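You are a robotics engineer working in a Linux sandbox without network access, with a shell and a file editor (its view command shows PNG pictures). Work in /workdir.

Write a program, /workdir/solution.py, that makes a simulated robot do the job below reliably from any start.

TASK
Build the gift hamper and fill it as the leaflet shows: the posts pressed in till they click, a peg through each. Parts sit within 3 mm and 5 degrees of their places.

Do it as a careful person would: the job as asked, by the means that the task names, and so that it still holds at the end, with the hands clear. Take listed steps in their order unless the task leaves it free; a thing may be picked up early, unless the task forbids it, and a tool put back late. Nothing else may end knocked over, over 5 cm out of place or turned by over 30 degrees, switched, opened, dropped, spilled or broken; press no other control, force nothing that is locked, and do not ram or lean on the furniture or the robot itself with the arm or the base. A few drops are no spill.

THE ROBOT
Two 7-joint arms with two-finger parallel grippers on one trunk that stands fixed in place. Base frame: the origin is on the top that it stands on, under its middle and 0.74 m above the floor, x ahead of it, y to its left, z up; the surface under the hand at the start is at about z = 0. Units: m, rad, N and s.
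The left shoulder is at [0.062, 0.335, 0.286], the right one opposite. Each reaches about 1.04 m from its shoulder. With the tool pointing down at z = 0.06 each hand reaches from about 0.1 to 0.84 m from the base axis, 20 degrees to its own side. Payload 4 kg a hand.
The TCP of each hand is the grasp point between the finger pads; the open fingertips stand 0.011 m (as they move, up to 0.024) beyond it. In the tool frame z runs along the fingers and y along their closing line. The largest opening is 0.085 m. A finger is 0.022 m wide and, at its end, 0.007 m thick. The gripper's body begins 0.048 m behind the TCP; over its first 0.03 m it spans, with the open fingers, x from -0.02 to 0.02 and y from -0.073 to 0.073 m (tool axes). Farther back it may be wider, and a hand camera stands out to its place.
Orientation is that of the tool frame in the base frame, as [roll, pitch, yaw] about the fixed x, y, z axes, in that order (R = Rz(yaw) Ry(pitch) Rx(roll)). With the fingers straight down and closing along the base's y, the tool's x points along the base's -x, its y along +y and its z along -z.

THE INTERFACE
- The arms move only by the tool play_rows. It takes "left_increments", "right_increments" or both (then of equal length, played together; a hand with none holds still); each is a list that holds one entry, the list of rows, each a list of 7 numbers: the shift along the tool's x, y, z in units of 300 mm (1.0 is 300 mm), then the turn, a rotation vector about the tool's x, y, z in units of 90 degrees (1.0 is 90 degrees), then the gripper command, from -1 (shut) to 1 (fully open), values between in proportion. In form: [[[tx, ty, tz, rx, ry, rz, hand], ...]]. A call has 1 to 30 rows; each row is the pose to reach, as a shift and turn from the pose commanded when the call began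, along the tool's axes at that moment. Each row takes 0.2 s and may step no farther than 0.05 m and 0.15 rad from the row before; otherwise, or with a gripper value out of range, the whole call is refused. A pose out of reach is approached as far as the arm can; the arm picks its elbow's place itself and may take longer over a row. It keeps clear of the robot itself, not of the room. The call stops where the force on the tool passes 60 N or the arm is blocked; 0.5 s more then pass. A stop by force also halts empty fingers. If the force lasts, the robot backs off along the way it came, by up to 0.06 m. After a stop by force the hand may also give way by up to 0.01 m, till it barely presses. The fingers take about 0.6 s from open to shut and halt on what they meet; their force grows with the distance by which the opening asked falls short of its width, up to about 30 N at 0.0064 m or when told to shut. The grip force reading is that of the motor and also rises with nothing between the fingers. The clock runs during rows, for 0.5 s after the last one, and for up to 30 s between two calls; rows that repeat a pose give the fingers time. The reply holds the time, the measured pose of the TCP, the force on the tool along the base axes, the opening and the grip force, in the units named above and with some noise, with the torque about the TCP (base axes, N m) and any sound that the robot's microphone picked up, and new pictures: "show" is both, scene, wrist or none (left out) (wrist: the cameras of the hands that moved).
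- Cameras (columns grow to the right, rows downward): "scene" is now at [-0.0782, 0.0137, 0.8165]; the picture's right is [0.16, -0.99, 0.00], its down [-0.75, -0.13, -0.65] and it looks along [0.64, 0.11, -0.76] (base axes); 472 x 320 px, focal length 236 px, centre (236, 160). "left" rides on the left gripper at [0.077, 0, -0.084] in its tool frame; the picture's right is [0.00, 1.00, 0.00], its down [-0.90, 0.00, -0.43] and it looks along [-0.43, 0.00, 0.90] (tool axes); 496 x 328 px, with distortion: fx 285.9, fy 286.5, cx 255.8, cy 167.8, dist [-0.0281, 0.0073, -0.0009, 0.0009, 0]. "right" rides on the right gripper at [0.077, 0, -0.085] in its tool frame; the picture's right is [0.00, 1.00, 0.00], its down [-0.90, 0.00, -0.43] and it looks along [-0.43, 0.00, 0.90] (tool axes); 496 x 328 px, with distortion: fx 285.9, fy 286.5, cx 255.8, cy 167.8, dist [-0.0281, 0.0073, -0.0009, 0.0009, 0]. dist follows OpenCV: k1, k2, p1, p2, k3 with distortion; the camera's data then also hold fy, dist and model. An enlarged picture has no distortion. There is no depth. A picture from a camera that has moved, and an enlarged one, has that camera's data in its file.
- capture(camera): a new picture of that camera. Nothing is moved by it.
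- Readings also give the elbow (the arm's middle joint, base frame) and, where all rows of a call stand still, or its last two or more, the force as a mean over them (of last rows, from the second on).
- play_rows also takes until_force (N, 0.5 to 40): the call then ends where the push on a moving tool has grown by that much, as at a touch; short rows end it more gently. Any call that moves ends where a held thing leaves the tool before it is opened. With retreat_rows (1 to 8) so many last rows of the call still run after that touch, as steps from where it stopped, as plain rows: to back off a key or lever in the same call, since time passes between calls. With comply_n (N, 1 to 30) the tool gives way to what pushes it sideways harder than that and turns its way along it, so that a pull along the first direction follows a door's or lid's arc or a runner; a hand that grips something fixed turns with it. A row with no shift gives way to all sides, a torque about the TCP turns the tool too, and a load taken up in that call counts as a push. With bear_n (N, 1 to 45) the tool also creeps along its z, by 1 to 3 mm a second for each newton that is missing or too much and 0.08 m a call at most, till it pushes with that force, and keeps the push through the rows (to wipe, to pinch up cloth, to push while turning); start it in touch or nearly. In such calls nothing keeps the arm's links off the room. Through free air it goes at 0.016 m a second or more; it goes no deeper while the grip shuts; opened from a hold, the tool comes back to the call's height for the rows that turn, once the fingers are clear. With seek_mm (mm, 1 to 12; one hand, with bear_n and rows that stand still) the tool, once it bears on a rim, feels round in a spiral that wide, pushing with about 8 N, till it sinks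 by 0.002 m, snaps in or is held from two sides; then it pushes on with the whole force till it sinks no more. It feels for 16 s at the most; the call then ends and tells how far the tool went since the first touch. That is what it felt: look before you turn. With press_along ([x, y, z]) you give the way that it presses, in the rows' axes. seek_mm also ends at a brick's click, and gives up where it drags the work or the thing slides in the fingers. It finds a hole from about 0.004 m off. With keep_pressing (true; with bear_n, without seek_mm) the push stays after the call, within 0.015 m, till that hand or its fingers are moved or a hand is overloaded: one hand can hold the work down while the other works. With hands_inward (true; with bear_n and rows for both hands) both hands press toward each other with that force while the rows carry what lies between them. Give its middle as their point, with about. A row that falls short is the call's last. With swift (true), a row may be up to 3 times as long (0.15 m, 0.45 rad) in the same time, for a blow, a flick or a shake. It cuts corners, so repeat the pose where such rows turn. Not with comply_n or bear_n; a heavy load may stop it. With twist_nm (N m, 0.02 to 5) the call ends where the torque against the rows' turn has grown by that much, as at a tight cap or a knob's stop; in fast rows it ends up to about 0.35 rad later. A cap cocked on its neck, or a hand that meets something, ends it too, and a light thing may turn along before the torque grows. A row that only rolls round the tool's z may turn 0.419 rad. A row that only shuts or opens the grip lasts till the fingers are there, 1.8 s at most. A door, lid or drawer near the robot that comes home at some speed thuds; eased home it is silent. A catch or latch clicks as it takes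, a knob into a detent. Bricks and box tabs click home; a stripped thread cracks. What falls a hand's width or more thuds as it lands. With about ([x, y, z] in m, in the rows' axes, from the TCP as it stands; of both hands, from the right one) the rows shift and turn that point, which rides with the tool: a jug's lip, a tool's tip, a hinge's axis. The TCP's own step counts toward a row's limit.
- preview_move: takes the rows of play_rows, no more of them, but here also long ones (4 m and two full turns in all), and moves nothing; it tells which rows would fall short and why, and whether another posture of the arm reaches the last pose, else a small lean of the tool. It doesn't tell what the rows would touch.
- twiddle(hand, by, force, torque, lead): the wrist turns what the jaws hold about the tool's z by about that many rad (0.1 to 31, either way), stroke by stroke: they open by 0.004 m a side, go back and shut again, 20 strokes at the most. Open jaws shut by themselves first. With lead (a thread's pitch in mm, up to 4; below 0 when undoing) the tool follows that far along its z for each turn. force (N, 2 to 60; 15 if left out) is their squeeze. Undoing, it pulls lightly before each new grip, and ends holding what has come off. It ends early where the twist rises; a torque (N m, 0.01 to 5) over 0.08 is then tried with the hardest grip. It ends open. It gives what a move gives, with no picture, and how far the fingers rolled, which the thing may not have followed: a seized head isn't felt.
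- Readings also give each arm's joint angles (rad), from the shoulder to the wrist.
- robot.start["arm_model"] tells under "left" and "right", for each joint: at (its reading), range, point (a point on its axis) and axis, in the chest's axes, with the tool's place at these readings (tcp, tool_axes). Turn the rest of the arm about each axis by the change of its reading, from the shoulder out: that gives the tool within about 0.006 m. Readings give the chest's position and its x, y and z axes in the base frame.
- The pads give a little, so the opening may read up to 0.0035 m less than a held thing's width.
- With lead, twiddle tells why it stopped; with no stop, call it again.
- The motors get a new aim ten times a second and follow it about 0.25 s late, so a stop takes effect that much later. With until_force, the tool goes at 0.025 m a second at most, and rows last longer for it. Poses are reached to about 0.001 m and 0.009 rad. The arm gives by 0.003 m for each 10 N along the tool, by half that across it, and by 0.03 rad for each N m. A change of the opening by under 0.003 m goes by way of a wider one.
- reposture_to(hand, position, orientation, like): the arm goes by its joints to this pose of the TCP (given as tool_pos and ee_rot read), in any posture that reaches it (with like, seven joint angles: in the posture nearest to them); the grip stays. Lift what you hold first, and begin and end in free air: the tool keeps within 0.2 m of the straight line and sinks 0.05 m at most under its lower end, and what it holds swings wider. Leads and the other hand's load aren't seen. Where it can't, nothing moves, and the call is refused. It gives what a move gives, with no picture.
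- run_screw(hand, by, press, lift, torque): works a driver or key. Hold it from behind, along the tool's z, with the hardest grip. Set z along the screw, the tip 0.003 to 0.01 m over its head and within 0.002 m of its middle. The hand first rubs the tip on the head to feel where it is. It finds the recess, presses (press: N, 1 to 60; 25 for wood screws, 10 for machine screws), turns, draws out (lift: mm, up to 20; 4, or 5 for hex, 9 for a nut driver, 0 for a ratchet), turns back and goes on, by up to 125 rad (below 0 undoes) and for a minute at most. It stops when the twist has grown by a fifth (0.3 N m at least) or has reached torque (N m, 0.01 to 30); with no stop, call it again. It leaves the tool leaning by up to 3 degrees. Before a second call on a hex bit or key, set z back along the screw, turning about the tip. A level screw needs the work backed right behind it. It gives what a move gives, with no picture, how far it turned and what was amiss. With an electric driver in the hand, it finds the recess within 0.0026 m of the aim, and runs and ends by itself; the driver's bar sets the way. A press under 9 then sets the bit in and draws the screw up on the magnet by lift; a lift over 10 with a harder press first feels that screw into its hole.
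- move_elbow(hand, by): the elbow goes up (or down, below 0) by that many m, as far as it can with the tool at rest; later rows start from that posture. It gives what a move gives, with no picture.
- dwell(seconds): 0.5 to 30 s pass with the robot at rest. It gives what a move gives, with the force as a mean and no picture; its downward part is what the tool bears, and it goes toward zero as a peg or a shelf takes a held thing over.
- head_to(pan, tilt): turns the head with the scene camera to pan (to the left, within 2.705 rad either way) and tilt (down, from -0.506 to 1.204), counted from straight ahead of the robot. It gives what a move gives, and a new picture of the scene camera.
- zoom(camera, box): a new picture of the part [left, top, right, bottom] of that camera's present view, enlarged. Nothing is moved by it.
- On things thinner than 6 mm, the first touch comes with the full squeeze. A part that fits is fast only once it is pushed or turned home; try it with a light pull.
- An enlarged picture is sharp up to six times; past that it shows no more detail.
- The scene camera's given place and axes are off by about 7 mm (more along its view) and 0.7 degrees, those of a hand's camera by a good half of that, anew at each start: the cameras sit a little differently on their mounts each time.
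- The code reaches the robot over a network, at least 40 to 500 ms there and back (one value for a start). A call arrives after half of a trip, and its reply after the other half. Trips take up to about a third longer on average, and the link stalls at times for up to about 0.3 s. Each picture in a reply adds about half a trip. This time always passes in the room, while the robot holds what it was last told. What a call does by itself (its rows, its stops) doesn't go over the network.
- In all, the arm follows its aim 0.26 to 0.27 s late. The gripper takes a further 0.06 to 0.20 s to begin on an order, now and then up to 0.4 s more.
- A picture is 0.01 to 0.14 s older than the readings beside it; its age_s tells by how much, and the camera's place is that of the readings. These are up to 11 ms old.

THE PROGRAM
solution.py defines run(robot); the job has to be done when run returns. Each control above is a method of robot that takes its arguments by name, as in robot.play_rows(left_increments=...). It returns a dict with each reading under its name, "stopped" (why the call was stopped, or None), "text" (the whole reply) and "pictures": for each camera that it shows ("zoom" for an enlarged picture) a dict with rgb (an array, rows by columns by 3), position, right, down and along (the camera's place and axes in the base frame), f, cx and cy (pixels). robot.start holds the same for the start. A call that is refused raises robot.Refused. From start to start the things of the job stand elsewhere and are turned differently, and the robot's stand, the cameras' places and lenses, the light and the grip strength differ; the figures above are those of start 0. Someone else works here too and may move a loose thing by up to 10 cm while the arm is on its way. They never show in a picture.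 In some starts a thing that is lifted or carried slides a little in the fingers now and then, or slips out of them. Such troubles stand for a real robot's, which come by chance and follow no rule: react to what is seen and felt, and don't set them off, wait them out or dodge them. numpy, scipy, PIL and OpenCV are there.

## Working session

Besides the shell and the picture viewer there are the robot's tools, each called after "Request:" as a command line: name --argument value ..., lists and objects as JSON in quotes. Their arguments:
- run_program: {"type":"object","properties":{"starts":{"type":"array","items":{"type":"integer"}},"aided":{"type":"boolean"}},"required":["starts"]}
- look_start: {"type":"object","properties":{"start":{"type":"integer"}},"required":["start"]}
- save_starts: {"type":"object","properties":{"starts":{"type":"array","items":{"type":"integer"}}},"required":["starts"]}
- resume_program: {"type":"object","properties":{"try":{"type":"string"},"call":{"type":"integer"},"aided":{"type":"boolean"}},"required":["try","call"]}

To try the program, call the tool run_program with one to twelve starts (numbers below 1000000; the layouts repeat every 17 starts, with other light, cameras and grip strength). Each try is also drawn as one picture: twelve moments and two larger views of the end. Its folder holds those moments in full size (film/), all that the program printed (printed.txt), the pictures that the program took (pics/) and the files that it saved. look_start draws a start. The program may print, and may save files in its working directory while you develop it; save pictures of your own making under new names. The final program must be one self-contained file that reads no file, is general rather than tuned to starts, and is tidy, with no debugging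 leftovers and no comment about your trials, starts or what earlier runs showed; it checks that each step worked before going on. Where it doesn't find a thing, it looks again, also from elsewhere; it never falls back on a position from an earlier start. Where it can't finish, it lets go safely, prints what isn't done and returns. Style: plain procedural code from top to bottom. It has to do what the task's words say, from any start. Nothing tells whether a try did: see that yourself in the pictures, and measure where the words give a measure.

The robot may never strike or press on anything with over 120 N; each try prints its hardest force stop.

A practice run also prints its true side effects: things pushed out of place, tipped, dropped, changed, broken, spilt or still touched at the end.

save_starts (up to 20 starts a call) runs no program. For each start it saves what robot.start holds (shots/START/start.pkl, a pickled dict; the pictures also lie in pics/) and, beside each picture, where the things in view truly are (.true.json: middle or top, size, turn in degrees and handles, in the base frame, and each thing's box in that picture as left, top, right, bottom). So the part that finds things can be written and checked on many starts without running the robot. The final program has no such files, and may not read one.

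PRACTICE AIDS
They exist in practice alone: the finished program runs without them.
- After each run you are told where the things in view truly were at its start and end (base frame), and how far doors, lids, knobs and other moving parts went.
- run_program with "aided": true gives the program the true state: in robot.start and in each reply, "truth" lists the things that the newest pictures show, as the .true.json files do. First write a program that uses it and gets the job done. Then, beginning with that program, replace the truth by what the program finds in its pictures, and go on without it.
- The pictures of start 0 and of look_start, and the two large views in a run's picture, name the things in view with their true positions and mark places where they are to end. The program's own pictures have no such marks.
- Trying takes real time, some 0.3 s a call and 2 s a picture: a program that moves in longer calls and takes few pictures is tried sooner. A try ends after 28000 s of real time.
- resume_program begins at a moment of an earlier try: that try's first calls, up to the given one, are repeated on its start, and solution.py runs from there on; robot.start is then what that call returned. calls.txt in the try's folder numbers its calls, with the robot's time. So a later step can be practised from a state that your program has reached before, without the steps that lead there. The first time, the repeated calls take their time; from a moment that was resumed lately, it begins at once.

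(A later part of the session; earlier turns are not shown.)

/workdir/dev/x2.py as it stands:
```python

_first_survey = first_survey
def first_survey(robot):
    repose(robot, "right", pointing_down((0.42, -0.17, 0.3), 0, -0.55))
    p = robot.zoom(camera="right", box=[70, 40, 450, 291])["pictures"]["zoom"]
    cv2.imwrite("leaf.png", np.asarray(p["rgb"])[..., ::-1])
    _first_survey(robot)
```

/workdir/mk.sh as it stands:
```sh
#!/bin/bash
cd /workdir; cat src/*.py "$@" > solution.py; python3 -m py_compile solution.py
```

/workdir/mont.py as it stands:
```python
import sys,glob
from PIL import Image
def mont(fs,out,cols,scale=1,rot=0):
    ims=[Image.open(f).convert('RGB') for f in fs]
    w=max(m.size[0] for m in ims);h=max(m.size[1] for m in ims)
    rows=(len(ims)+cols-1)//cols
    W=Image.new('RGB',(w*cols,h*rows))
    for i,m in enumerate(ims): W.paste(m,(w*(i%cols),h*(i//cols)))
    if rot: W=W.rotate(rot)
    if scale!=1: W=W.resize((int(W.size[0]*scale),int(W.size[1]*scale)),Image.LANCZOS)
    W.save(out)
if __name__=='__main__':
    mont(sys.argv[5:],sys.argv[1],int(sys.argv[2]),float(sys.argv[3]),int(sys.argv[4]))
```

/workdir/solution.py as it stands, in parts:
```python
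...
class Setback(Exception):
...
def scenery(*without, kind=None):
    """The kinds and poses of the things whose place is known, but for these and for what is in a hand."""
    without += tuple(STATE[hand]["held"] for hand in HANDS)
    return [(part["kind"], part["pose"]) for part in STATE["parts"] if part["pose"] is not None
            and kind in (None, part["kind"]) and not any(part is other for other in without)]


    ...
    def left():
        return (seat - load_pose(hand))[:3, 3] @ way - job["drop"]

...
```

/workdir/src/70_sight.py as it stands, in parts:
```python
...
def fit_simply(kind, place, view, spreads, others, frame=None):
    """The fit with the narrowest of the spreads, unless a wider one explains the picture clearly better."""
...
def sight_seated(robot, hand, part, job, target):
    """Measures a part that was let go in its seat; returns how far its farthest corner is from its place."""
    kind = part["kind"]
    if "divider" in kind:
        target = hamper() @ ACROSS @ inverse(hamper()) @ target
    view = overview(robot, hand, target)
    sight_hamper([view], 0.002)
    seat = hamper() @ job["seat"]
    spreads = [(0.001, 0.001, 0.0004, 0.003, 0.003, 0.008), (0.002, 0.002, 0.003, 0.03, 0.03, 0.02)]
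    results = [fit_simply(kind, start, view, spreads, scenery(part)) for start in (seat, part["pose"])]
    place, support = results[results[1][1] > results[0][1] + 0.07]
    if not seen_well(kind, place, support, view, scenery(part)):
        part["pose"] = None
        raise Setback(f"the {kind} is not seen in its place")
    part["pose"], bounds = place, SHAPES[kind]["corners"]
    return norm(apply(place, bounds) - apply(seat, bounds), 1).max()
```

Request:
run_program --starts '[4,7,8,9,10,12,14,15]'

```text
start 4: the program ran to its end; ended at 102 s after 48 calls; force stops 0; side effects: none; picture: runs/015_start4/film.png
truly, at the start (base frame, m): hamper plinth middle [0.525, 0.127, 0.008], turned -177.0 degrees; deep hamper tray middle [0.448, 0.321, 0.03], turned 172.0 degrees; shallow hamper tray middle [0.512, -0.074, 0.021], turned 72.0 degrees; long notched divider middle [0.702, 0.114, 0.02], turned 88.0 degrees; short notched divider middle [0.728, 0.113, 0.02], turned 88.0 degrees; plain divider middle [0.78, 0.111, 0.018], turned 88.0 degrees; plain divider middle [0.754, 0.112, 0.018], turned 88.0 degrees; small dark honey jar middle [0.76, 0.262, 0.021], turned -26.0 degrees; small dark honey jar middle [0.454, 0.448, 0.021], turned 76.0 degrees; small pale honey jar middle [0.597, 0.261, 0.021], turned -144.0 degrees; small pale honey jar middle [0.483, 0.517, 0.021], turned 177.0 degrees; red tea bar middle [0.72, 0.421, 0.012], turned -114.0 degrees; green tea bar middle [0.766, 0.523, 0.012], turned 62.0 degrees; blue tea bar middle [0.62, 0.587, 0.012], turned -93.0 degrees; hamper lid middle [0.56, -0.323, 0.014], turned -92.0 degrees; bamboo peg middle [0.741, -0.382, 0.005], turned 116.0 degrees
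truly, at the end (base frame, m): hamper plinth middle [0.525, 0.127, 0.008], turned -177.0 degrees; deep hamper tray middle [0.525, 0.127, 0.041], turned -177.0 degrees; shallow hamper tray middle [0.512, -0.074, 0.021], turned 72.0 degrees; long notched divider middle [0.702, 0.114, 0.02], turned 88.0 degrees; short notched divider middle [0.728, 0.113, 0.02], turned 88.0 degrees; plain divider middle [0.78, 0.111, 0.018], turned 88.0 degrees; plain divider middle [0.754, 0.112, 0.018], turned 88.0 degrees; small dark honey jar middle [0.76, 0.262, 0.021], turned -26.0 degrees; small dark honey jar middle [0.454, 0.448, 0.021], turned 76.0 degrees; small pale honey jar middle [0.597, 0.261, 0.021], turned -144.0 degrees; small pale honey jar middle [0.483, 0.517, 0.021], turned 177.0 degrees; red tea bar middle [0.72, 0.421, 0.012], turned -114.0 degrees; green tea bar middle [0.766, 0.523, 0.012], turned 62.0 degrees; blue tea bar middle [0.62, 0.587, 0.012], turned -93.0 degrees; hamper lid middle [0.56, -0.323, 0.014], turned -92.0 degrees; bamboo peg middle [0.741, -0.382, 0.005], turned 116.0 degrees
^^^^^^^^^^^^^^^^^^^^^^^^^^^^^^^^
TypeError: list indices must be integers or slices, not numpy.bool

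start 7: the program ran to its end; ended at 100 s after 41 calls; force stops 0; side effects: none; picture: runs/015_start7/film.png
truly, at the start (base frame, m): hamper plinth middle [0.513, 0.132, 0.008], turned 93.0 degrees; deep hamper tray middle [0.499, 0.353, 0.03], turned 178.0 degrees; shallow hamper tray middle [0.46, -0.118, 0.021], turned 90.0 degrees; long notched divider middle [0.64, 0.159, 0.02], turned 85.0 degrees; short notched divider middle [0.666, 0.157, 0.02], turned 85.0 degrees; plain divider middle [0.718, 0.152, 0.018], turned 85.0 degrees; plain divider middle [0.692, 0.154, 0.018], turned 85.0 degrees; small dark honey jar middle [0.649, 0.409, 0.021], turned -5.0 degrees; small dark honey jar middle [0.798, 0.272, 0.021], turned 130.0 degrees; small pale honey jar middle [0.646, 0.287, 0.021], turned -41.0 degrees; small pale honey jar middle [0.749, 0.392, 0.021], turned 170.0 degrees; red tea bar middle [0.729, 0.522, 0.012], turned 76.0 degrees; green tea bar middle [0.52, 0.492, 0.012], turned -153.0 degrees; blue tea bar middle [0.619, 0.512, 0.012], turned -178.0 degrees; hamper lid middle [0.528, -0.309, 0.014], turned 104.0 degrees; bamboo peg middle [0.701, -0.35, 0.005], turned -51.0 degrees
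truly, at the end (base frame, m): hamper plinth middle [0.513, 0.132, 0.008], turned 93.0 degrees; deep hamper tray middle [0.514, 0.132, 0.041], turned -87.0 degrees; shallow hamper tray middle [0.46, -0.118, 0.021], turned 90.0 degrees; long notched divider middle [0.64, 0.159, 0.02], turned 85.0 degrees; short notched divider middle [0.666, 0.157, 0.02], turned 85.0 degrees; plain divider middle [0.718, 0.152, 0.018], turned 85.0 degrees; plain divider middle [0.692, 0.154, 0.018], turned 85.0 degrees; small dark honey jar middle [0.649, 0.409, 0.021], turned -5.0 degrees; small dark honey jar middle [0.798, 0.272, 0.021], turned 130.0 degrees; small pale honey jar middle [0.646, 0.287, 0.021], turned -41.0 degrees; small pale honey jar middle [0.749, 0.392, 0.021], turned 170.0 degrees; red tea bar middle [0.729, 0.522, 0.012], turned 76.0 degrees; green tea bar middle [0.52, 0.492, 0.012], turned -153.0 degrees; blue tea bar middle [0.619, 0.512, 0.012], turned -178.0 degrees; hamper lid middle [0.528, -0.309, 0.014], turned 104.0 degrees; bamboo peg middle [0.701, -0.35, 0.005], turned -51.0 degrees
^^^^^^^^^^^^^^^^^^^^^^^^^^^^^^^^
TypeError: list indices must be integers or slices, not numpy.bool

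start 8: the program ran to its end; ended at 101 s after 41 calls; force stops 0; side effects: none; picture: runs/015_start8/film.png
truly, at the start (base frame, m): hamper plinth middle [0.532, 0.119, 0.008], turned 90.0 degrees; deep hamper tray middle [0.481, 0.375, 0.03], turned 101.0 degrees; shallow hamper tray middle [0.523, -0.12, 0.021], turned 94.0 degrees; long notched divider middle [0.691, 0.116, 0.02], turned 76.0 degrees; short notched divider middle [0.717, 0.11, 0.02], turned 76.0 degrees; plain divider middle [0.767, 0.097, 0.018], turned 76.0 degrees; plain divider middle [0.742, 0.103, 0.018], turned 76.0 degrees; small dark honey jar middle [0.761, 0.253, 0.021], turned -20.0 degrees; small dark honey jar middle [0.678, 0.262, 0.021], turned 49.0 degrees; small pale honey jar middle [0.67, 0.385, 0.021], turned 154.0 degrees; small pale honey jar middle [0.658, 0.487, 0.021], turned 165.0 degrees; red tea bar middle [0.622, 0.602, 0.012], turned 94.0 degrees; green tea bar middle [0.479, 0.565, 0.012], turned -140.0 degrees; blue tea bar middle [0.753, 0.408, 0.012], turned 12.0 degrees; hamper lid middle [0.553, -0.319, 0.014], turned 18.0 degrees; hamper handle rail middle [0.79, -0.14, 0.007], turned 87.0 degrees
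truly, at the end (base frame, m): hamper plinth middle [0.532, 0.119, 0.008], turned 90.0 degrees; deep hamper tray middle [0.532, 0.119, 0.041], turned 90.0 degrees; shallow hamper tray middle [0.523, -0.12, 0.021], turned 94.0 degrees; long notched divider middle [0.691, 0.116, 0.02], turned 76.0 degrees; short notched divider middle [0.717, 0.11, 0.02], turned 76.0 degrees; plain divider middle [0.767, 0.097, 0.018], turned 76.0 degrees; plain divider middle [0.742, 0.103, 0.018], turned 76.0 degrees; small dark honey jar middle [0.761, 0.253, 0.021], turned -20.0 degrees; small dark honey jar middle [0.678, 0.262, 0.021], turned 49.0 degrees; small pale honey jar middle [0.67, 0.385, 0.021], turned 154.0 degrees; small pale honey jar middle [0.658, 0.487, 0.021], turned 165.0 degrees; red tea bar middle [0.622, 0.602, 0.012], turned 94.0 degrees; green tea bar middle [0.479, 0.565, 0.012], turned -140.0 degrees; blue tea bar middle [0.753, 0.408, 0.012], turned 12.0 degrees; hamper lid middle [0.553, -0.319, 0.014], turned 18.0 degrees; bamboo peg middle [0.706, -0.324, 0.005], turned 16.0 degrees
^^^^^^^^^^^^^^^^^^^^^^^^^^^^^^^^
TypeError: list indices must be integers or slices, not numpy.bool

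start 9: the program ran to its end; ended at 153 s after 61 calls; force stops 0; side effects: none; picture: runs/015_start9/film.png
truly, at the start (base frame, m): hamper plinth middle [0.551, 0.135, 0.008], turned 87.0 degrees; deep hamper tray middle [0.437, 0.437, 0.03], turned -17.0 degrees; shallow hamper tray middle [0.523, -0.083, 0.021], turned 98.0 degrees; long notched divider middle [0.706, 0.129, 0.02], turned 86.0 degrees; short notched divider middle [0.732, 0.127, 0.02], turned 86.0 degrees; plain divider middle [0.784, 0.123, 0.018], turned 86.0 degrees; plain divider middle [0.758, 0.125, 0.018], turned 86.0 degrees; small dark honey jar middle [0.47, 0.297, 0.021], turned 44.0 degrees; small dark honey jar middle [0.385, 0.171, 0.021], turned -125.0 degrees; small pale honey jar middle [0.744, 0.323, 0.021], turned -121.0 degrees; small pale honey jar middle [0.647, 0.34, 0.021], turned -105.0 degrees; red tea bar middle [0.691, 0.563, 0.012], turned 179.0 degrees; green tea bar middle [0.412, 0.617, 0.012], turned -20.0 degrees; blue tea bar middle [0.699, 0.437, 0.012], turned 90.0 degrees; hamper lid middle [0.556, -0.326, 0.014], turned -11.0 degrees; bamboo peg middle [0.781, -0.356, 0.005], turned 50.0 degrees
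truly, at the end (base frame, m): hamper plinth middle [0.551, 0.135, 0.008], turned 87.0 degrees; deep hamper tray middle [0.551, 0.135, 0.041], turned 87.0 degrees; shallow hamper tray middle [0.523, -0.083, 0.021], turned 98.0 degrees; long notched divider middle [0.706, 0.129, 0.02], turned 86.0 degrees; short notched divider middle [0.732, 0.127, 0.02], turned 86.0 degrees; plain divider middle [0.784, 0.123, 0.018], turned 86.0 degrees; plain divider middle [0.758, 0.125, 0.018], turned 86.0 degrees; small dark honey jar middle [0.47, 0.297, 0.021], turned 44.0 degrees; small dark honey jar middle [0.385, 0.171, 0.021], turned -125.0 degrees; small pale honey jar middle [0.744, 0.323, 0.021], turned -121.0 degrees; small pale honey jar middle [0.647, 0.34, 0.021], turned -105.0 degrees; red tea bar middle [0.691, 0.563, 0.012], turned 179.0 degrees; green tea bar middle [0.412, 0.617, 0.012], turned -20.0 degrees; blue tea bar middle [0.699, 0.437, 0.012], turned 90.0 degrees; hamper lid middle [0.556, -0.326, 0.014], turned -11.0 degrees; bamboo peg middle [0.781, -0.356, 0.005], turned 50.0 degrees
Setback with the deep tray: the deep tray is not where it was.
^^^^^^^^^^^^^^^^^^^^^^^^^^^^^^^^
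TypeError: list indices must be integers or slices, not numpy.bool

start 10: the program ran to its end; ended at 102 s after 43 calls; force stops 0; side effects: none; picture: runs/015_start10/film.png
truly, at the start (base frame, m): hamper plinth middle [0.555, 0.12, 0.008], turned 90.0 degrees; deep hamper tray middle [0.453, 0.355, 0.03], turned 161.0 degrees; shallow hamper tray middle [0.481, -0.101, 0.021], turned 103.0 degrees; long notched divider middle [0.684, 0.105, 0.02], turned 92.0 degrees; short notched divider middle [0.71, 0.106, 0.02], turned 92.0 degrees; plain divider middle [0.762, 0.108, 0.018], turned 92.0 degrees; plain divider middle [0.736, 0.107, 0.018], turned 92.0 degrees; small dark honey jar middle [0.419, 0.114, 0.021], turned 21.0 degrees; small dark honey jar middle [0.418, 0.558, 0.021], turned 25.0 degrees; small pale honey jar middle [0.8, 0.353, 0.021], turned 7.0 degrees; small pale honey jar middle [0.67, 0.274, 0.021], turned 124.0 degrees; red tea bar middle [0.692, 0.385, 0.012], turned -81.0 degrees; green tea bar middle [0.579, 0.573, 0.012], turned -52.0 degrees; blue tea bar middle [0.761, 0.564, 0.012], turned -149.0 degrees; hamper lid middle [0.463, -0.292, 0.014], turned 180.0 degrees; bamboo peg middle [0.765, -0.243, 0.005], turned 5.0 degrees
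truly, at the end (base frame, m): hamper plinth middle [0.555, 0.12, 0.008], turned 90.0 degrees; deep hamper tray middle [0.555, 0.12, 0.041], turned -90.0 degrees; shallow hamper tray middle [0.481, -0.101, 0.021], turned 103.0 degrees; long notched divider middle [0.684, 0.105, 0.02], turned 92.0 degrees; short notched divider middle [0.71, 0.106, 0.02], turned 92.0 degrees; plain divider middle [0.762, 0.108, 0.018], turned 92.0 degrees; plain divider middle [0.736, 0.107, 0.018], turned 92.0 degrees; small dark honey jar middle [0.419, 0.114, 0.021], turned 21.0 degrees; small dark honey jar middle [0.418, 0.558, 0.021], turned 25.0 degrees; small pale honey jar middle [0.8, 0.353, 0.021], turned 7.0 degrees; small pale honey jar middle [0.67, 0.274, 0.021], turned 124.0 degrees; red tea bar middle [0.692, 0.385, 0.012], turned -81.0 degrees; green tea bar middle [0.579, 0.573, 0.012], turned -52.0 degrees; blue tea bar middle [0.761, 0.564, 0.012], turned -149.0 degrees; hamper lid middle [0.463, -0.292, 0.014], turned 180.0 degrees; bamboo peg middle [0.682, -0.308, 0.005], turned -52.0 degrees
^^^^^^^^^^^^^^^^^^^^^^^^^^^^^^^^
TypeError: list indices must be integers or slices, not numpy.bool

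start 12: the program ran to its end; ended at 153 s after 66 calls; force stops 0; side effects: none; picture: runs/015_start12/film.png
truly, at the start (base frame, m): hamper plinth middle [0.573, 0.113, 0.008], turned 91.0 degrees; deep hamper tray middle [0.441, 0.353, 0.03], turned 24.0 degrees; shallow hamper tray middle [0.535, -0.119, 0.021], turned 90.0 degrees; long notched divider middle [0.708, 0.112, 0.02], turned 81.0 degrees; short notched divider middle [0.734, 0.107, 0.02], turned 81.0 degrees; plain divider middle [0.785, 0.099, 0.018], turned 81.0 degrees; plain divider middle [0.76, 0.103, 0.018], turned 81.0 degrees; small dark honey jar middle [0.758, 0.478, 0.021], turned 73.0 degrees; small dark honey jar middle [0.628, 0.35, 0.021], turned 35.0 degrees; small pale honey jar middle [0.61, 0.491, 0.021], turned -15.0 degrees; small pale honey jar middle [0.409, 0.198, 0.021], turned 55.0 degrees; red tea bar middle [0.372, 0.537, 0.012], turned 170.0 degrees; green tea bar middle [0.753, 0.33, 0.012], turned 35.0 degrees; blue tea bar middle [0.676, 0.609, 0.012], turned -113.0 degrees; hamper lid middle [0.555, -0.308, 0.014], turned 16.0 degrees; bamboo peg middle [0.726, -0.248, 0.005], turned 100.0 degrees
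truly, at the end (base frame, m): hamper plinth middle [0.573, 0.113, 0.008], turned 91.0 degrees; deep hamper tray middle [0.573, 0.114, 0.041], turned 91.0 degrees; shallow hamper tray middle [0.535, -0.119, 0.021], turned 90.0 degrees; long notched divider middle [0.708, 0.112, 0.02], turned 81.0 degrees; short notched divider middle [0.734, 0.107, 0.02], turned 81.0 degrees; plain divider middle [0.785, 0.099, 0.018], turned 81.0 degrees; plain divider middle [0.76, 0.103, 0.018], turned 81.0 degrees; small dark honey jar middle [0.758, 0.478, 0.021], turned 73.0 degrees; small dark honey jar middle [0.628, 0.35, 0.021], turned 35.0 degrees; small pale honey jar middle [0.61, 0.491, 0.021], turned -15.0 degrees; small pale honey jar middle [0.409, 0.198, 0.021], turned 55.0 degrees; red tea bar middle [0.372, 0.537, 0.012], turned 170.0 degrees; green tea bar middle [0.753, 0.33, 0.012], turned 35.0 degrees; blue tea bar middle [0.676, 0.609, 0.012], turned -113.0 degrees; hamper lid middle [0.555, -0.308, 0.014], turned 16.0 degrees; bamboo peg middle [0.726, -0.248, 0.005], turned 100.0 degrees
Setback with the deep tray: the deep tray is not where it was.
^^^^^^^^^^^^^^^^^^^^^^^^^^^^^^^^
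TypeError: list indices must be integers or slices, not numpy.bool

start 14: the program ran to its end; ended at 98 s after 44 calls; force stops 0; side effects: none; picture: runs/015_start14/film.png
truly, at the start (base frame, m): hamper plinth middle [0.511, 0.138, 0.008], turned 177.0 degrees; deep hamper tray middle [0.443, 0.33, 0.03], turned -178.0 degrees; shallow hamper tray middle [0.498, -0.07, 0.021], turned -101.0 degrees; long notched divider middle [0.655, 0.095, 0.02], turned 91.0 degrees; short notched divider middle [0.681, 0.096, 0.02], turned 91.0 degrees; plain divider middle [0.733, 0.096, 0.018], turned 91.0 degrees; plain divider middle [0.707, 0.096, 0.018], turned 91.0 degrees; small dark honey jar middle [0.605, 0.338, 0.021], turned 75.0 degrees; small dark honey jar middle [0.8, 0.276, 0.021], turned -6.0 degrees; small pale honey jar middle [0.709, 0.247, 0.021], turned 111.0 degrees; small pale honey jar middle [0.745, 0.557, 0.021], turned 133.0 degrees; red tea bar middle [0.714, 0.387, 0.012], turned -141.0 degrees; green tea bar middle [0.476, 0.565, 0.012], turned -10.0 degrees; blue tea bar middle [0.604, 0.507, 0.012], turned -4.0 degrees; hamper lid middle [0.543, -0.308, 0.014], turned 82.0 degrees; hamper handle rail middle [0.796, -0.094, 0.007], turned -96.0 degrees
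truly, at the end (base frame, m): hamper plinth middle [0.511, 0.138, 0.008], turned 177.0 degrees; deep hamper tray middle [0.51, 0.137, 0.041], turned 177.0 degrees; shallow hamper tray middle [0.498, -0.07, 0.021], turned -101.0 degrees; long notched divider middle [0.655, 0.095, 0.02], turned 91.0 degrees; short notched divider middle [0.681, 0.096, 0.02], turned 91.0 degrees; plain divider middle [0.733, 0.096, 0.018], turned 91.0 degrees; plain divider middle [0.707, 0.096, 0.018], turned 91.0 degrees; small dark honey jar middle [0.605, 0.338, 0.021], turned 75.0 degrees; small dark honey jar middle [0.8, 0.276, 0.021], turned -6.0 degrees; small pale honey jar middle [0.709, 0.247, 0.021], turned 111.0 degrees; small pale honey jar middle [0.745, 0.557, 0.021], turned 133.0 degrees; red tea bar middle [0.714, 0.387, 0.012], turned -141.0 degrees; green tea bar middle [0.476, 0.565, 0.012], turned -10.0 degrees; blue tea bar middle [0.604, 0.507, 0.012], turned -4.0 degrees; hamper lid middle [0.543, -0.308, 0.014], turned 82.0 degrees; bamboo peg middle [0.705, -0.329, 0.005], turned 155.0 degrees
^^^^^^^^^^^^^^^^^^^^^^^^^^^^^^^^
TypeError: list indices must be integers or slices, not numpy.bool

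start 15: the program ran to its end; ended at 103 s after 40 calls; force stops 0; side effects: none; picture: runs/015_start15/film.png
truly, at the start (base frame, m): hamper plinth middle [0.572, 0.131, 0.008], turned 87.0 degrees; deep hamper tray middle [0.505, 0.343, 0.03], turned 91.0 degrees; shallow hamper tray middle [0.501, -0.086, 0.021], turned 104.0 degrees; long notched divider middle [0.685, 0.108, 0.02], turned 93.0 degrees; short notched divider middle [0.711, 0.11, 0.02], turned 93.0 degrees; plain divider middle [0.763, 0.112, 0.018], turned 93.0 degrees; plain divider middle [0.737, 0.111, 0.018], turned 93.0 degrees; small dark honey jar middle [0.662, 0.434, 0.021], turned 80.0 degrees; small dark honey jar middle [0.63, 0.295, 0.021], turned -89.0 degrees; small pale honey jar middle [0.728, 0.245, 0.021], turned 119.0 degrees; small pale honey jar middle [0.741, 0.347, 0.021], turned 5.0 degrees; red tea bar middle [0.741, 0.549, 0.012], turned 31.0 degrees; green tea bar middle [0.449, 0.531, 0.012], turned -135.0 degrees; blue tea bar middle [0.583, 0.546, 0.012], turned -159.0 degrees; hamper lid middle [0.546, -0.301, 0.014], turned 100.0 degrees; hamper handle rail middle [0.76, -0.095, 0.007], turned 90.0 degrees
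truly, at the end (base frame, m): hamper plinth middle [0.572, 0.131, 0.008], turned 87.0 degrees; deep hamper tray middle [0.572, 0.13, 0.041], turned 87.0 degrees; shallow hamper tray middle [0.501, -0.086, 0.021], turned 104.0 degrees; long notched divider middle [0.685, 0.108, 0.02], turned 93.0 degrees; short notched divider middle [0.711, 0.11, 0.02], turned 93.0 degrees; plain divider middle [0.763, 0.112, 0.018], turned 93.0 degrees; plain divider middle [0.737, 0.111, 0.018], turned 93.0 degrees; small dark honey jar middle [0.662, 0.434, 0.021], turned 80.0 degrees; small dark honey jar middle [0.63, 0.295, 0.021], turned -89.0 degrees; small pale honey jar middle [0.728, 0.245, 0.021], turned 119.0 degrees; small pale honey jar middle [0.741, 0.347, 0.021], turned 5.0 degrees; red tea bar middle [0.741, 0.549, 0.012], turned 31.0 degrees; green tea bar middle [0.449, 0.531, 0.012], turned -135.0 degrees; blue tea bar middle [0.583, 0.546, 0.012], turned -159.0 degrees; hamper lid middle [0.546, -0.301, 0.014], turned 100.0 degrees; bamboo peg middle [0.714, -0.276, 0.005], turned -122.0 degrees
^^^^^^^^^^^^^^^^^^^^^^^^^^^^^^^^
TypeError: list indices must be integers or slices, not numpy.bool
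```

```bash
cd /workdir && python3 - <<'E'
p='src/70_sight.py'; s=open(p).read()
s=s.replace('''    results = [fit_simply(kind, start, view, spreads, scenery(part)) for start in (seat, part["pose"])]
    place, support = results[results[1][1] > results[0][1] + 0.07]
''','''    home, left = (fit_simply(kind, start, view, spreads, scenery(part)) for start in (seat, part["pose"]))
    place, support = left if left[1] > home[1] + 0.07 else home
''')
open(p,'w').write(s)
E
./mk.sh dev/tail.py dev/x2.py; python3 -m pyflakes solution.py 2>/dev/null | head; python3 mont.py pics/leafs.png 3 0.8 180 runs/014_start{3,5,6}/leaf.png runs/015_start{4,7,8,9,10,12,14,15}/leaf.png; python3 -c "
import cv2; print(cv2.imread('/workdir/pics/leafs.png').shape)"; grep -E "STEP|SETBACK|missing|fit.*deep" runs/015_start9/log.txt runs/015_start12/log.txt | cut -c1-200
```

```text
(1036, 1190, 3)
runs/015_start9/log.txt:STEP 0 deep tray call 12 cpu 32
runs/015_start9/log.txt:  fit[1] deep tray v[17] su=0.97 col=0.91 d=[ 0.   -0.87  0.  ] [ 0.  -0.  -0.2] at [436.9 436.6   0. ]
runs/015_start9/log.txt:  fit[2] deep tray v[19] su=0.31 col=0.84 d=[ 0.61 -1.92  0.  ] [0. 0. 9.] at [437.  434.6   0. ]
runs/015_start9/log.txt: ! SETBACK in take the deep tray is not where it was
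runs/015_start9/log.txt:  missing before ['deep tray']
runs/015_start9/log.txt:  missing after []
runs/015_start9/log.txt:STEP 0 deep tray call 30 cpu 37
runs/015_start9/log.txt:  fit[4] deep tray v[35] su=0.97 col=0.94 d=[-0.34 -0.86  0.  ] [ 0.  -0.  -1.6] at [486.1 414.1   0. ]
runs/015_start9/log.txt:  fit[5] deep tray v[37] su=0.92 col=0.94 d=[ 0.09 -0.2   0.  ] [ 0.   0.  -0.4] at [486.1 413.9   0. ]
runs/015_start9/log.txt:  fit[6] deep tray v[43] su=0.85 col=0.90 d=[ 0.2  -0.19 -0.05] [-2.1 -1.6 -0.8] at [486.5 411.8  60.4]
runs/015_start9/log.txt:  fit[7] deep tray v[43] su=0.86 col=0.90 d=[ 0.43 -0.28 -0.31] [-3.5 -5.8 -0.4] at [486.7 411.7  60.2]
runs/015_start9/log.txt:  fit[8] deep tray v[43] su=0.86 col=0.90 d=[ 0.46 -0.28 -0.31] [-3.3 -6.3 -0.3] at [486.7 411.7  60.2]
runs/015_start9/log.txt:  fit[9] deep tray v[45] su=0.93 col=0.91 d=[ 0.11 -0.16 -0.12] [-3.3  0.2 -0.3] at [551.  136.   51.2]
runs/015_start9/log.txt:  fit[10] deep tray v[45] su=0.93 col=0.91 d=[ 0.05 -0.21 -0.03] [-5.   1.5 -0.8] at [551.1 135.9  51.3]
runs/015_start9/log.txt:  fit[11] deep tray v[45] su=0.93 col=0.91 d=[ 0.04 -0.21 -0.02] [-5.   1.6 -0.8] at [551.1 135.9  51.3]
runs/015_start9/log.txt:  fit[12] deep tray v[47] su=0.93 col=0.87 d=[-0.02 -0.06 -0.02] [-1.5  0.3 -0. ] at [550.5 134.6  21.1]
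runs/015_start9/log.txt:  fit[13] deep tray v[47] su=0.93 col=0.87 d=[-0.1  -0.07  0.1 ] [-2.2  1.9 -0.3] at [550.5 134.6  21.2]
runs/015_start9/log.txt:  fit[14] deep tray v[47] su=0.93 col=0.87 d=[-0.11 -0.07  0.12] [-2.2  2.  -0.4] at [550.5 134.6  21.3]
runs/015_start9/log.txt:  fit[18] deep tray v[61] su=0.97 col=0.91 d=[0.24 0.14 0.01] [ 1.9 -2.2  0.2] at [550.8 134.8  11.1]
runs/015_start9/log.txt:  fit[19] deep tray v[61] su=0.97 col=0.91 d=[ 0.31  0.28 -0.  ] [ 5.2 -3.7 -0. ] at [550.6 134.9  11.1]
runs/015_start9/log.txt:  fit[20] deep tray v[61] su=0.97 col=0.91 d=[-0.62  0.6   0.14] [2.  0.1 1.1] at [550.8 134.9  11.2]
runs/015_start9/log.txt:  fit[21] deep tray v[61] su=0.97 col=0.91 d=[-0.66  0.8   0.09] [6.5 0.8 1. ] at [550.6 134.9  11.1]
runs/015_start12/log.txt:  missing before ['pale jar']
runs/015_start12/log.txt:  missing after []
runs/015_start12/log.txt:STEP 0 deep tray call 24 cpu 32
runs/015_start12/log.txt:  fit[1] deep tray v[29] su=0.07 col=0.57 d=[-0.6   6.17  0.  ] [ -0.   -0.  -72.5] at [437.9 358.5   0. ]
runs/015_start12/log.txt: ! SETBACK in take the deep tray is not where it was
runs/015_start12/log.txt:  missing before ['deep tray']
runs/015_start12/log.txt:  missing after ['pale jar']
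runs/015_start12/log.txt:STEP 0 deep tray call 40 cpu 38
runs/015_start12/log.txt:  fit[3] deep tray v[45] su=0.96 col=0.93 d=[ 0.1   0.58 -0.  ] [-0.   0.   1.2] at [497.2 327.   -0. ]
runs/015_start12/log.txt:  fit[4] deep tray v[47] su=0.96 col=0.94 d=[-0.15  0.07  0.  ] [-0.   0.  -1.1] at [497.1 327.    0. ]
runs/015_start12/log.txt:  fit[5] deep tray v[53] su=0.91 col=0.92 d=[-0.65 -0.12  0.14] [ 0.2 -0.3  2.2] at [495.3 326.9  58.9]
runs/015_start12/log.txt:  fit[6] deep tray v[53] su=0.93 col=0.92 d=[-1.49 -0.65  1.43] [-9.7 15.4 -0.9] at [494.7 326.1  60.2]
runs/015_start12/log.txt:  fit[7] deep tray v[53] su=0.92 col=0.91 d=[-1.42  0.18  4.95] [ 3.9 13.9 -0.6] at [494.5 326.9  63.7]
runs/015_start12/log.txt:  fit[8] deep tray v[55] su=0.90 col=0.88 d=[0.12 0.03 0.04] [-0.3 -0.4  1.4] at [571.9 112.2  52.6]
runs/015_start12/log.txt:  fit[9] deep tray v[55] su=0.93 col=0.89 d=[ 0.29 -0.45 -1.14] [-8.7 -2.4  1.3] at [572.4 112.4  51.4]
runs/015_start12/log.txt:  fit[10] deep tray v[55] su=0.92 col=0.89 d=[ 0.24 -0.65 -0.93] [-12.7  -0.8  -0.3] at [572.6 112.3  51.6]
runs/015_start12/log.txt:  fit[11] deep tray v[57] su=0.90 col=0.85 d=[ 0.06 -0.13  0.11] [-0.1 -0.8 -0.5] at [573.3 115.2  21. ]
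runs/015_start12/log.txt:  fit[12] deep tray v[57] su=0.93 col=0.86 d=[ 0.07 -0.74 -0.58] [-12.2   0.9  -2.6] at [573.9 115.2  20.3]
runs/015_start12/log.txt:  fit[13] deep tray v[57] su=0.92 col=0.85 d=[ 0.2  -0.7   1.96] [-10.1  -3.6  -2.5] at [573.9 115.4  22.8]
runs/015_start12/log.txt:  fit[17] deep tray v[66] su=0.96 col=0.90 d=[ 0.61  0.2  -0.04] [ 0.  -0.9 -0.9] at [572.8 114.4  11. ]
runs/015_start12/log.txt:  fit[18] deep tray v[66] su=0.97 col=0.90 d=[ 0.86 -0.23  0.29] [-7.  -4.5 -1.1] at [573.2 114.7  11.3]
runs/015_start12/log.txt:  fit[19] deep tray v[66] su=0.96 col=0.90 d=[ 0.64  0.23 -0.21] [-0.3 -0.8 -2.3] at [572.9 114.5  11.1]
runs/015_start12/log.txt:  fit[20] deep tray v[66] su=0.96 col=0.90 d=[ 0.69  0.2  -0.23] [-0.9 -1.8 -2.4] at [572.9 114.5  11.1]
```

View /workdir/pics/leafs.png

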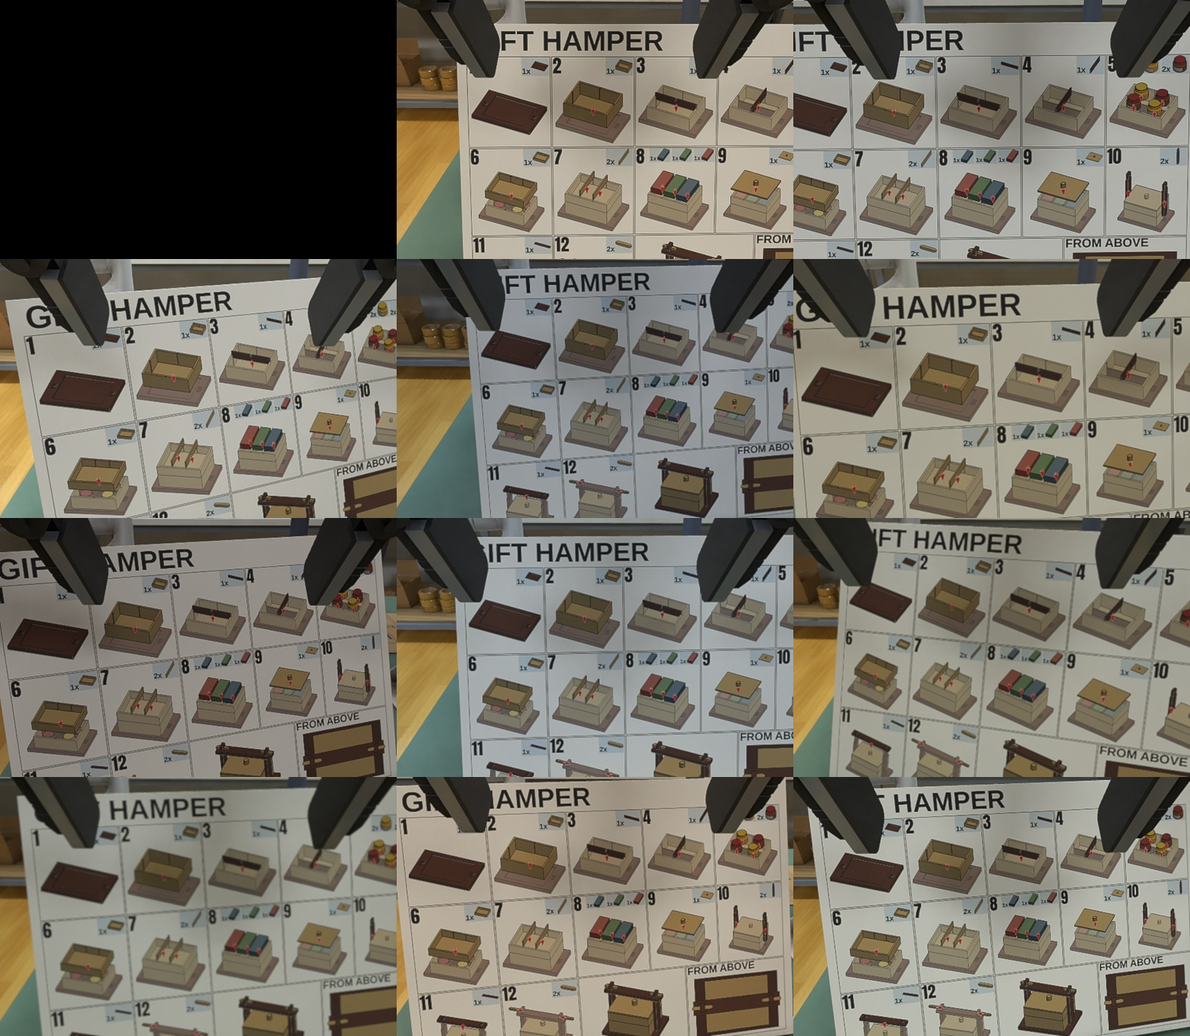

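```bash
cd /workdir && sed -i 's/box=\[70, 40, 450, 291\]/box=[0, 40, 380, 291]/' dev/x2.py && ./mk.sh dev/tail.py dev/x2.py
```

```text
(no output)
```

Request:
run_program --starts '[4,9,12,16]'

```text
start 4: the program ran to its end; ended at 736 s after 429 calls; force stops 0; side effects: none; picture: runs/016_start4/film.png
truly, at the start (base frame, m): hamper plinth middle [0.525, 0.127, 0.008], turned -177.0 degrees; deep hamper tray middle [0.448, 0.321, 0.03], turned 172.0 degrees; shallow hamper tray middle [0.512, -0.074, 0.021], turned 72.0 degrees; long notched divider middle [0.702, 0.114, 0.02], turned 88.0 degrees; short notched divider middle [0.728, 0.113, 0.02], turned 88.0 degrees; plain divider middle [0.78, 0.111, 0.018], turned 88.0 degrees; plain divider middle [0.754, 0.112, 0.018], turned 88.0 degrees; small dark honey jar middle [0.76, 0.262, 0.021], turned -26.0 degrees; small dark honey jar middle [0.454, 0.448, 0.021], turned 76.0 degrees; small pale honey jar middle [0.597, 0.261, 0.021], turned -144.0 degrees; small pale honey jar middle [0.483, 0.517, 0.021], turned 177.0 degrees; red tea bar middle [0.72, 0.421, 0.012], turned -114.0 degrees; green tea bar middle [0.766, 0.523, 0.012], turned 62.0 degrees; blue tea bar middle [0.62, 0.587, 0.012], turned -93.0 degrees; hamper lid middle [0.56, -0.323, 0.014], turned -92.0 degrees; bamboo peg middle [0.741, -0.382, 0.005], turned 116.0 degrees
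truly, at the end (base frame, m): hamper plinth middle [0.525, 0.127, 0.008], turned -177.0 degrees; deep hamper tray middle [0.524, 0.126, 0.041], turned -177.0 degrees; shallow hamper tray middle [0.523, 0.126, 0.086], turned -177.0 degrees; long notched divider middle [0.524, 0.126, 0.035], turned -177.0 degrees; short notched divider middle [0.524, 0.126, 0.035], turned 93.0 degrees; plain divider middle [0.498, 0.125, 0.087], turned 93.0 degrees; plain divider middle [0.548, 0.127, 0.087], turned 93.0 degrees; small dark honey jar middle [0.559, 0.156, 0.041], turned 154.0 degrees; small dark honey jar middle [0.487, 0.095, 0.041], turned -101.0 degrees; small pale honey jar middle [0.562, 0.1, 0.041], turned 39.0 degrees; small pale honey jar middle [0.484, 0.153, 0.041], turned 0.0 degrees; red tea bar middle [0.574, 0.127, 0.086], turned -177.0 degrees; green tea bar middle [0.766, 0.523, 0.012], turned 62.0 degrees; blue tea bar middle [0.62, 0.587, 0.012], turned -93.0 degrees; hamper lid middle [0.56, -0.323, 0.014], turned -92.0 degrees; bamboo peg middle [0.666, -0.349, 0.005], turned 132.0 degrees
Setback with the red bar: the red bar does not sit in its place.
Setback with the red bar: the red bar cannot be lifted off the hamper.
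Setback with the red bar: the red bar cannot be lifted off the hamper.
Setback with the red bar: the red bar cannot be lifted off the hamper.
Setback with the red bar: the red bar cannot be lifted off the hamper.
Setback with the red bar: the red bar cannot be lifted off the hamper.
Not done: red bar, green bar, blue bar, lid, post, post, rail, peg, peg.

start 9: the program ran to its end; ended at 609 s after 293 calls; force stops 0; side effects: none; picture: runs/016_start9/film.png
truly, at the start (base frame, m): hamper plinth middle [0.551, 0.135, 0.008], turned 87.0 degrees; deep hamper tray middle [0.437, 0.437, 0.03], turned -17.0 degrees; shallow hamper tray middle [0.523, -0.083, 0.021], turned 98.0 degrees; long notched divider middle [0.706, 0.129, 0.02], turned 86.0 degrees; short notched divider middle [0.732, 0.127, 0.02], turned 86.0 degrees; plain divider middle [0.784, 0.123, 0.018], turned 86.0 degrees; plain divider middle [0.758, 0.125, 0.018], turned 86.0 degrees; small dark honey jar middle [0.47, 0.297, 0.021], turned 44.0 degrees; small dark honey jar middle [0.385, 0.171, 0.021], turned -125.0 degrees; small pale honey jar middle [0.744, 0.323, 0.021], turned -121.0 degrees; small pale honey jar middle [0.647, 0.34, 0.021], turned -105.0 degrees; red tea bar middle [0.691, 0.563, 0.012], turned 179.0 degrees; green tea bar middle [0.412, 0.617, 0.012], turned -20.0 degrees; blue tea bar middle [0.699, 0.437, 0.012], turned 90.0 degrees; hamper lid middle [0.556, -0.326, 0.014], turned -11.0 degrees; bamboo peg middle [0.781, -0.356, 0.005], turned 50.0 degrees
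truly, at the end (base frame, m): hamper plinth middle [0.551, 0.135, 0.008], turned 87.0 degrees; deep hamper tray middle [0.551, 0.135, 0.041], turned 87.0 degrees; shallow hamper tray middle [0.475, -0.075, 0.021], turned 98.0 degrees; long notched divider middle [0.551, 0.135, 0.035], turned 87.0 degrees; short notched divider middle [0.551, 0.135, 0.035], turned -3.0 degrees; plain divider middle [0.784, 0.123, 0.018], turned 86.0 degrees; plain divider middle [0.758, 0.125, 0.018], turned 86.0 degrees; small dark honey jar middle [0.525, 0.173, 0.041], turned 132.0 degrees; small dark honey jar middle [0.578, 0.097, 0.041], turned -172.0 degrees; small pale honey jar middle [0.581, 0.171, 0.041], turned -34.0 degrees; small pale honey jar middle [0.52, 0.098, 0.041], turned -18.0 degrees; red tea bar middle [0.691, 0.563, 0.012], turned 179.0 degrees; green tea bar middle [0.412, 0.617, 0.012], turned -20.0 degrees; blue tea bar middle [0.699, 0.437, 0.012], turned 90.0 degrees; hamper lid middle [0.556, -0.326, 0.014], turned -11.0 degrees; bamboo peg middle [0.781, -0.356, 0.005], turned 50.0 degrees
Setback with the shallow tray: the shallow tray slipped out of the fingers.
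Setback with the shallow tray: a move was stopped: stopped in row 1 (left hand): the held thing left the tool; the commanded pose is now the measured one.
Setback with the shallow tray: the shallow tray slipped out of the fingers.
Setback with the shallow tray: no shallow tray was found.
Setback with the shallow tray: no shallow tray was found.
Setback with the shallow tray: no shallow tray was found.
Not done: shallow tray, plain divider, plain divider, red bar, green bar, blue bar, lid, post, post, rail, peg, peg.

start 12: the program ran to its end; ended at 302 s after 149 calls; force stops 0; side effects: none; picture: runs/016_start12/film.png
truly, at the start (base frame, m): hamper plinth middle [0.573, 0.113, 0.008], turned 91.0 degrees; deep hamper tray middle [0.441, 0.353, 0.03], turned 24.0 degrees; shallow hamper tray middle [0.535, -0.119, 0.021], turned 90.0 degrees; long notched divider middle [0.708, 0.112, 0.02], turned 81.0 degrees; short notched divider middle [0.734, 0.107, 0.02], turned 81.0 degrees; plain divider middle [0.785, 0.099, 0.018], turned 81.0 degrees; plain divider middle [0.76, 0.103, 0.018], turned 81.0 degrees; small dark honey jar middle [0.758, 0.478, 0.021], turned 73.0 degrees; small dark honey jar middle [0.628, 0.35, 0.021], turned 35.0 degrees; small pale honey jar middle [0.61, 0.491, 0.021], turned -15.0 degrees; small pale honey jar middle [0.409, 0.198, 0.021], turned 55.0 degrees; red tea bar middle [0.372, 0.537, 0.012], turned 170.0 degrees; green tea bar middle [0.753, 0.33, 0.012], turned 35.0 degrees; blue tea bar middle [0.676, 0.609, 0.012], turned -113.0 degrees; hamper lid middle [0.555, -0.308, 0.014], turned 16.0 degrees; bamboo peg middle [0.726, -0.248, 0.005], turned 100.0 degrees
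truly, at the end (base frame, m): hamper plinth middle [0.573, 0.113, 0.008], turned 91.0 degrees; deep hamper tray middle [0.572, 0.114, 0.041], turned 91.0 degrees; shallow hamper tray middle [0.535, -0.119, 0.021], turned 90.0 degrees; long notched divider middle [0.572, 0.115, 0.059], turned 91.0 degrees; short notched divider middle [0.734, 0.107, 0.02], turned 81.0 degrees; plain divider middle [0.785, 0.099, 0.018], turned 81.0 degrees; plain divider middle [0.76, 0.103, 0.018], turned 81.0 degrees; small dark honey jar middle [0.758, 0.478, 0.021], turned 73.0 degrees; small dark honey jar middle [0.628, 0.35, 0.021], turned 35.0 degrees; small pale honey jar middle [0.61, 0.491, 0.021], turned -15.0 degrees; small pale honey jar middle [0.409, 0.198, 0.021], turned 55.0 degrees; red tea bar middle [0.372, 0.537, 0.012], turned 170.0 degrees; green tea bar middle [0.753, 0.33, 0.012], turned 35.0 degrees; blue tea bar middle [0.676, 0.609, 0.012], turned -113.0 degrees; hamper lid middle [0.555, -0.308, 0.014], turned 16.0 degrees; bamboo peg middle [0.726, -0.248, 0.005], turned 100.0 degrees
Setback with the long divider: the long divider is not seen in its place.
Setback with the long divider: no long divider was found.
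Setback with the long divider: no long divider was found.
Setback with the long divider: no long divider was found.
Setback with the long divider: no long divider was found.
Setback with the long divider: no long divider was found.
Not done: long divider, short divider, pale jar, dark jar, dark jar, pale jar, shallow tray, plain divider, plain divider, red bar, green bar, blue bar, lid, post, post, rail, peg, peg.

start 16: the program ran to its end; ended at 646 s after 347 calls; force stops 0; side effects: none; picture: runs/016_start16/film.png
truly, at the start (base frame, m): hamper plinth middle [0.533, 0.162, 0.008], turned 77.0 degrees; deep hamper tray middle [0.442, 0.416, 0.03], turned -115.0 degrees; shallow hamper tray middle [0.514, -0.115, 0.021], turned -87.0 degrees; long notched divider middle [0.703, 0.145, 0.02], turned 82.0 degrees; short notched divider middle [0.729, 0.141, 0.02], turned 82.0 degrees; plain divider middle [0.78, 0.134, 0.018], turned 82.0 degrees; plain divider middle [0.754, 0.138, 0.018], turned 82.0 degrees; small dark honey jar middle [0.6, 0.363, 0.021], turned -78.0 degrees; small dark honey jar middle [0.768, 0.299, 0.021], turned 176.0 degrees; small pale honey jar middle [0.77, 0.391, 0.021], turned 39.0 degrees; small pale honey jar middle [0.683, 0.321, 0.021], turned -21.0 degrees; green tea bar middle [0.408, 0.597, 0.012], turned 60.0 degrees; blue tea bar middle [0.617, 0.579, 0.012], turned -18.0 degrees; hamper lid middle [0.556, -0.327, 0.014], turned -16.0 degrees; bamboo peg middle [0.755, -0.327, 0.005], turned 105.0 degrees; bamboo peg middle [0.724, -0.259, 0.005], turned -127.0 degrees
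truly, at the end (base frame, m): hamper plinth middle [0.533, 0.161, 0.008], turned 77.0 degrees; deep hamper tray middle [0.532, 0.162, 0.041], turned -103.0 degrees; shallow hamper tray middle [0.567, -0.003, 0.057], turned -51.0 degrees; long notched divider middle [0.533, 0.162, 0.035], turned 77.0 degrees; short notched divider middle [0.532, 0.162, 0.035], turned -13.0 degrees; plain divider middle [0.78, 0.134, 0.018], turned 82.0 degrees; plain divider middle [0.755, 0.138, 0.018], turned 82.0 degrees; small dark honey jar middle [0.512, 0.205, 0.041], turned -2.0 degrees; small dark honey jar middle [0.552, 0.118, 0.041], turned -151.0 degrees; small pale honey jar middle [0.568, 0.191, 0.041], turned 45.0 degrees; small pale honey jar middle [0.496, 0.131, 0.041], turned 56.0 degrees; red tea bar middle [0.742, 0.552, 0.012], turned 126.0 degrees; green tea bar middle [0.408, 0.597, 0.012], turned 60.0 degrees; blue tea bar middle [0.617, 0.579, 0.012], turned -18.0 degrees; hamper lid middle [0.556, -0.327, 0.014], turned -16.0 degrees; bamboo peg middle [0.755, -0.327, 0.005], turned 105.0 degrees
Setback with the shallow tray: the shallow tray did not go in.
Setback with the shallow tray: the shallow tray slipped out of the fingers.
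Setback with the shallow tray: no shallow tray was found.
Setback with the shallow tray: no shallow tray was found.
Setback with the shallow tray: no shallow tray was found.
Setback with the shallow tray: no shallow tray was found.
Not done: shallow tray, plain divider, plain divider, red bar, green bar, blue bar, lid, post, post, rail, peg, peg.
```

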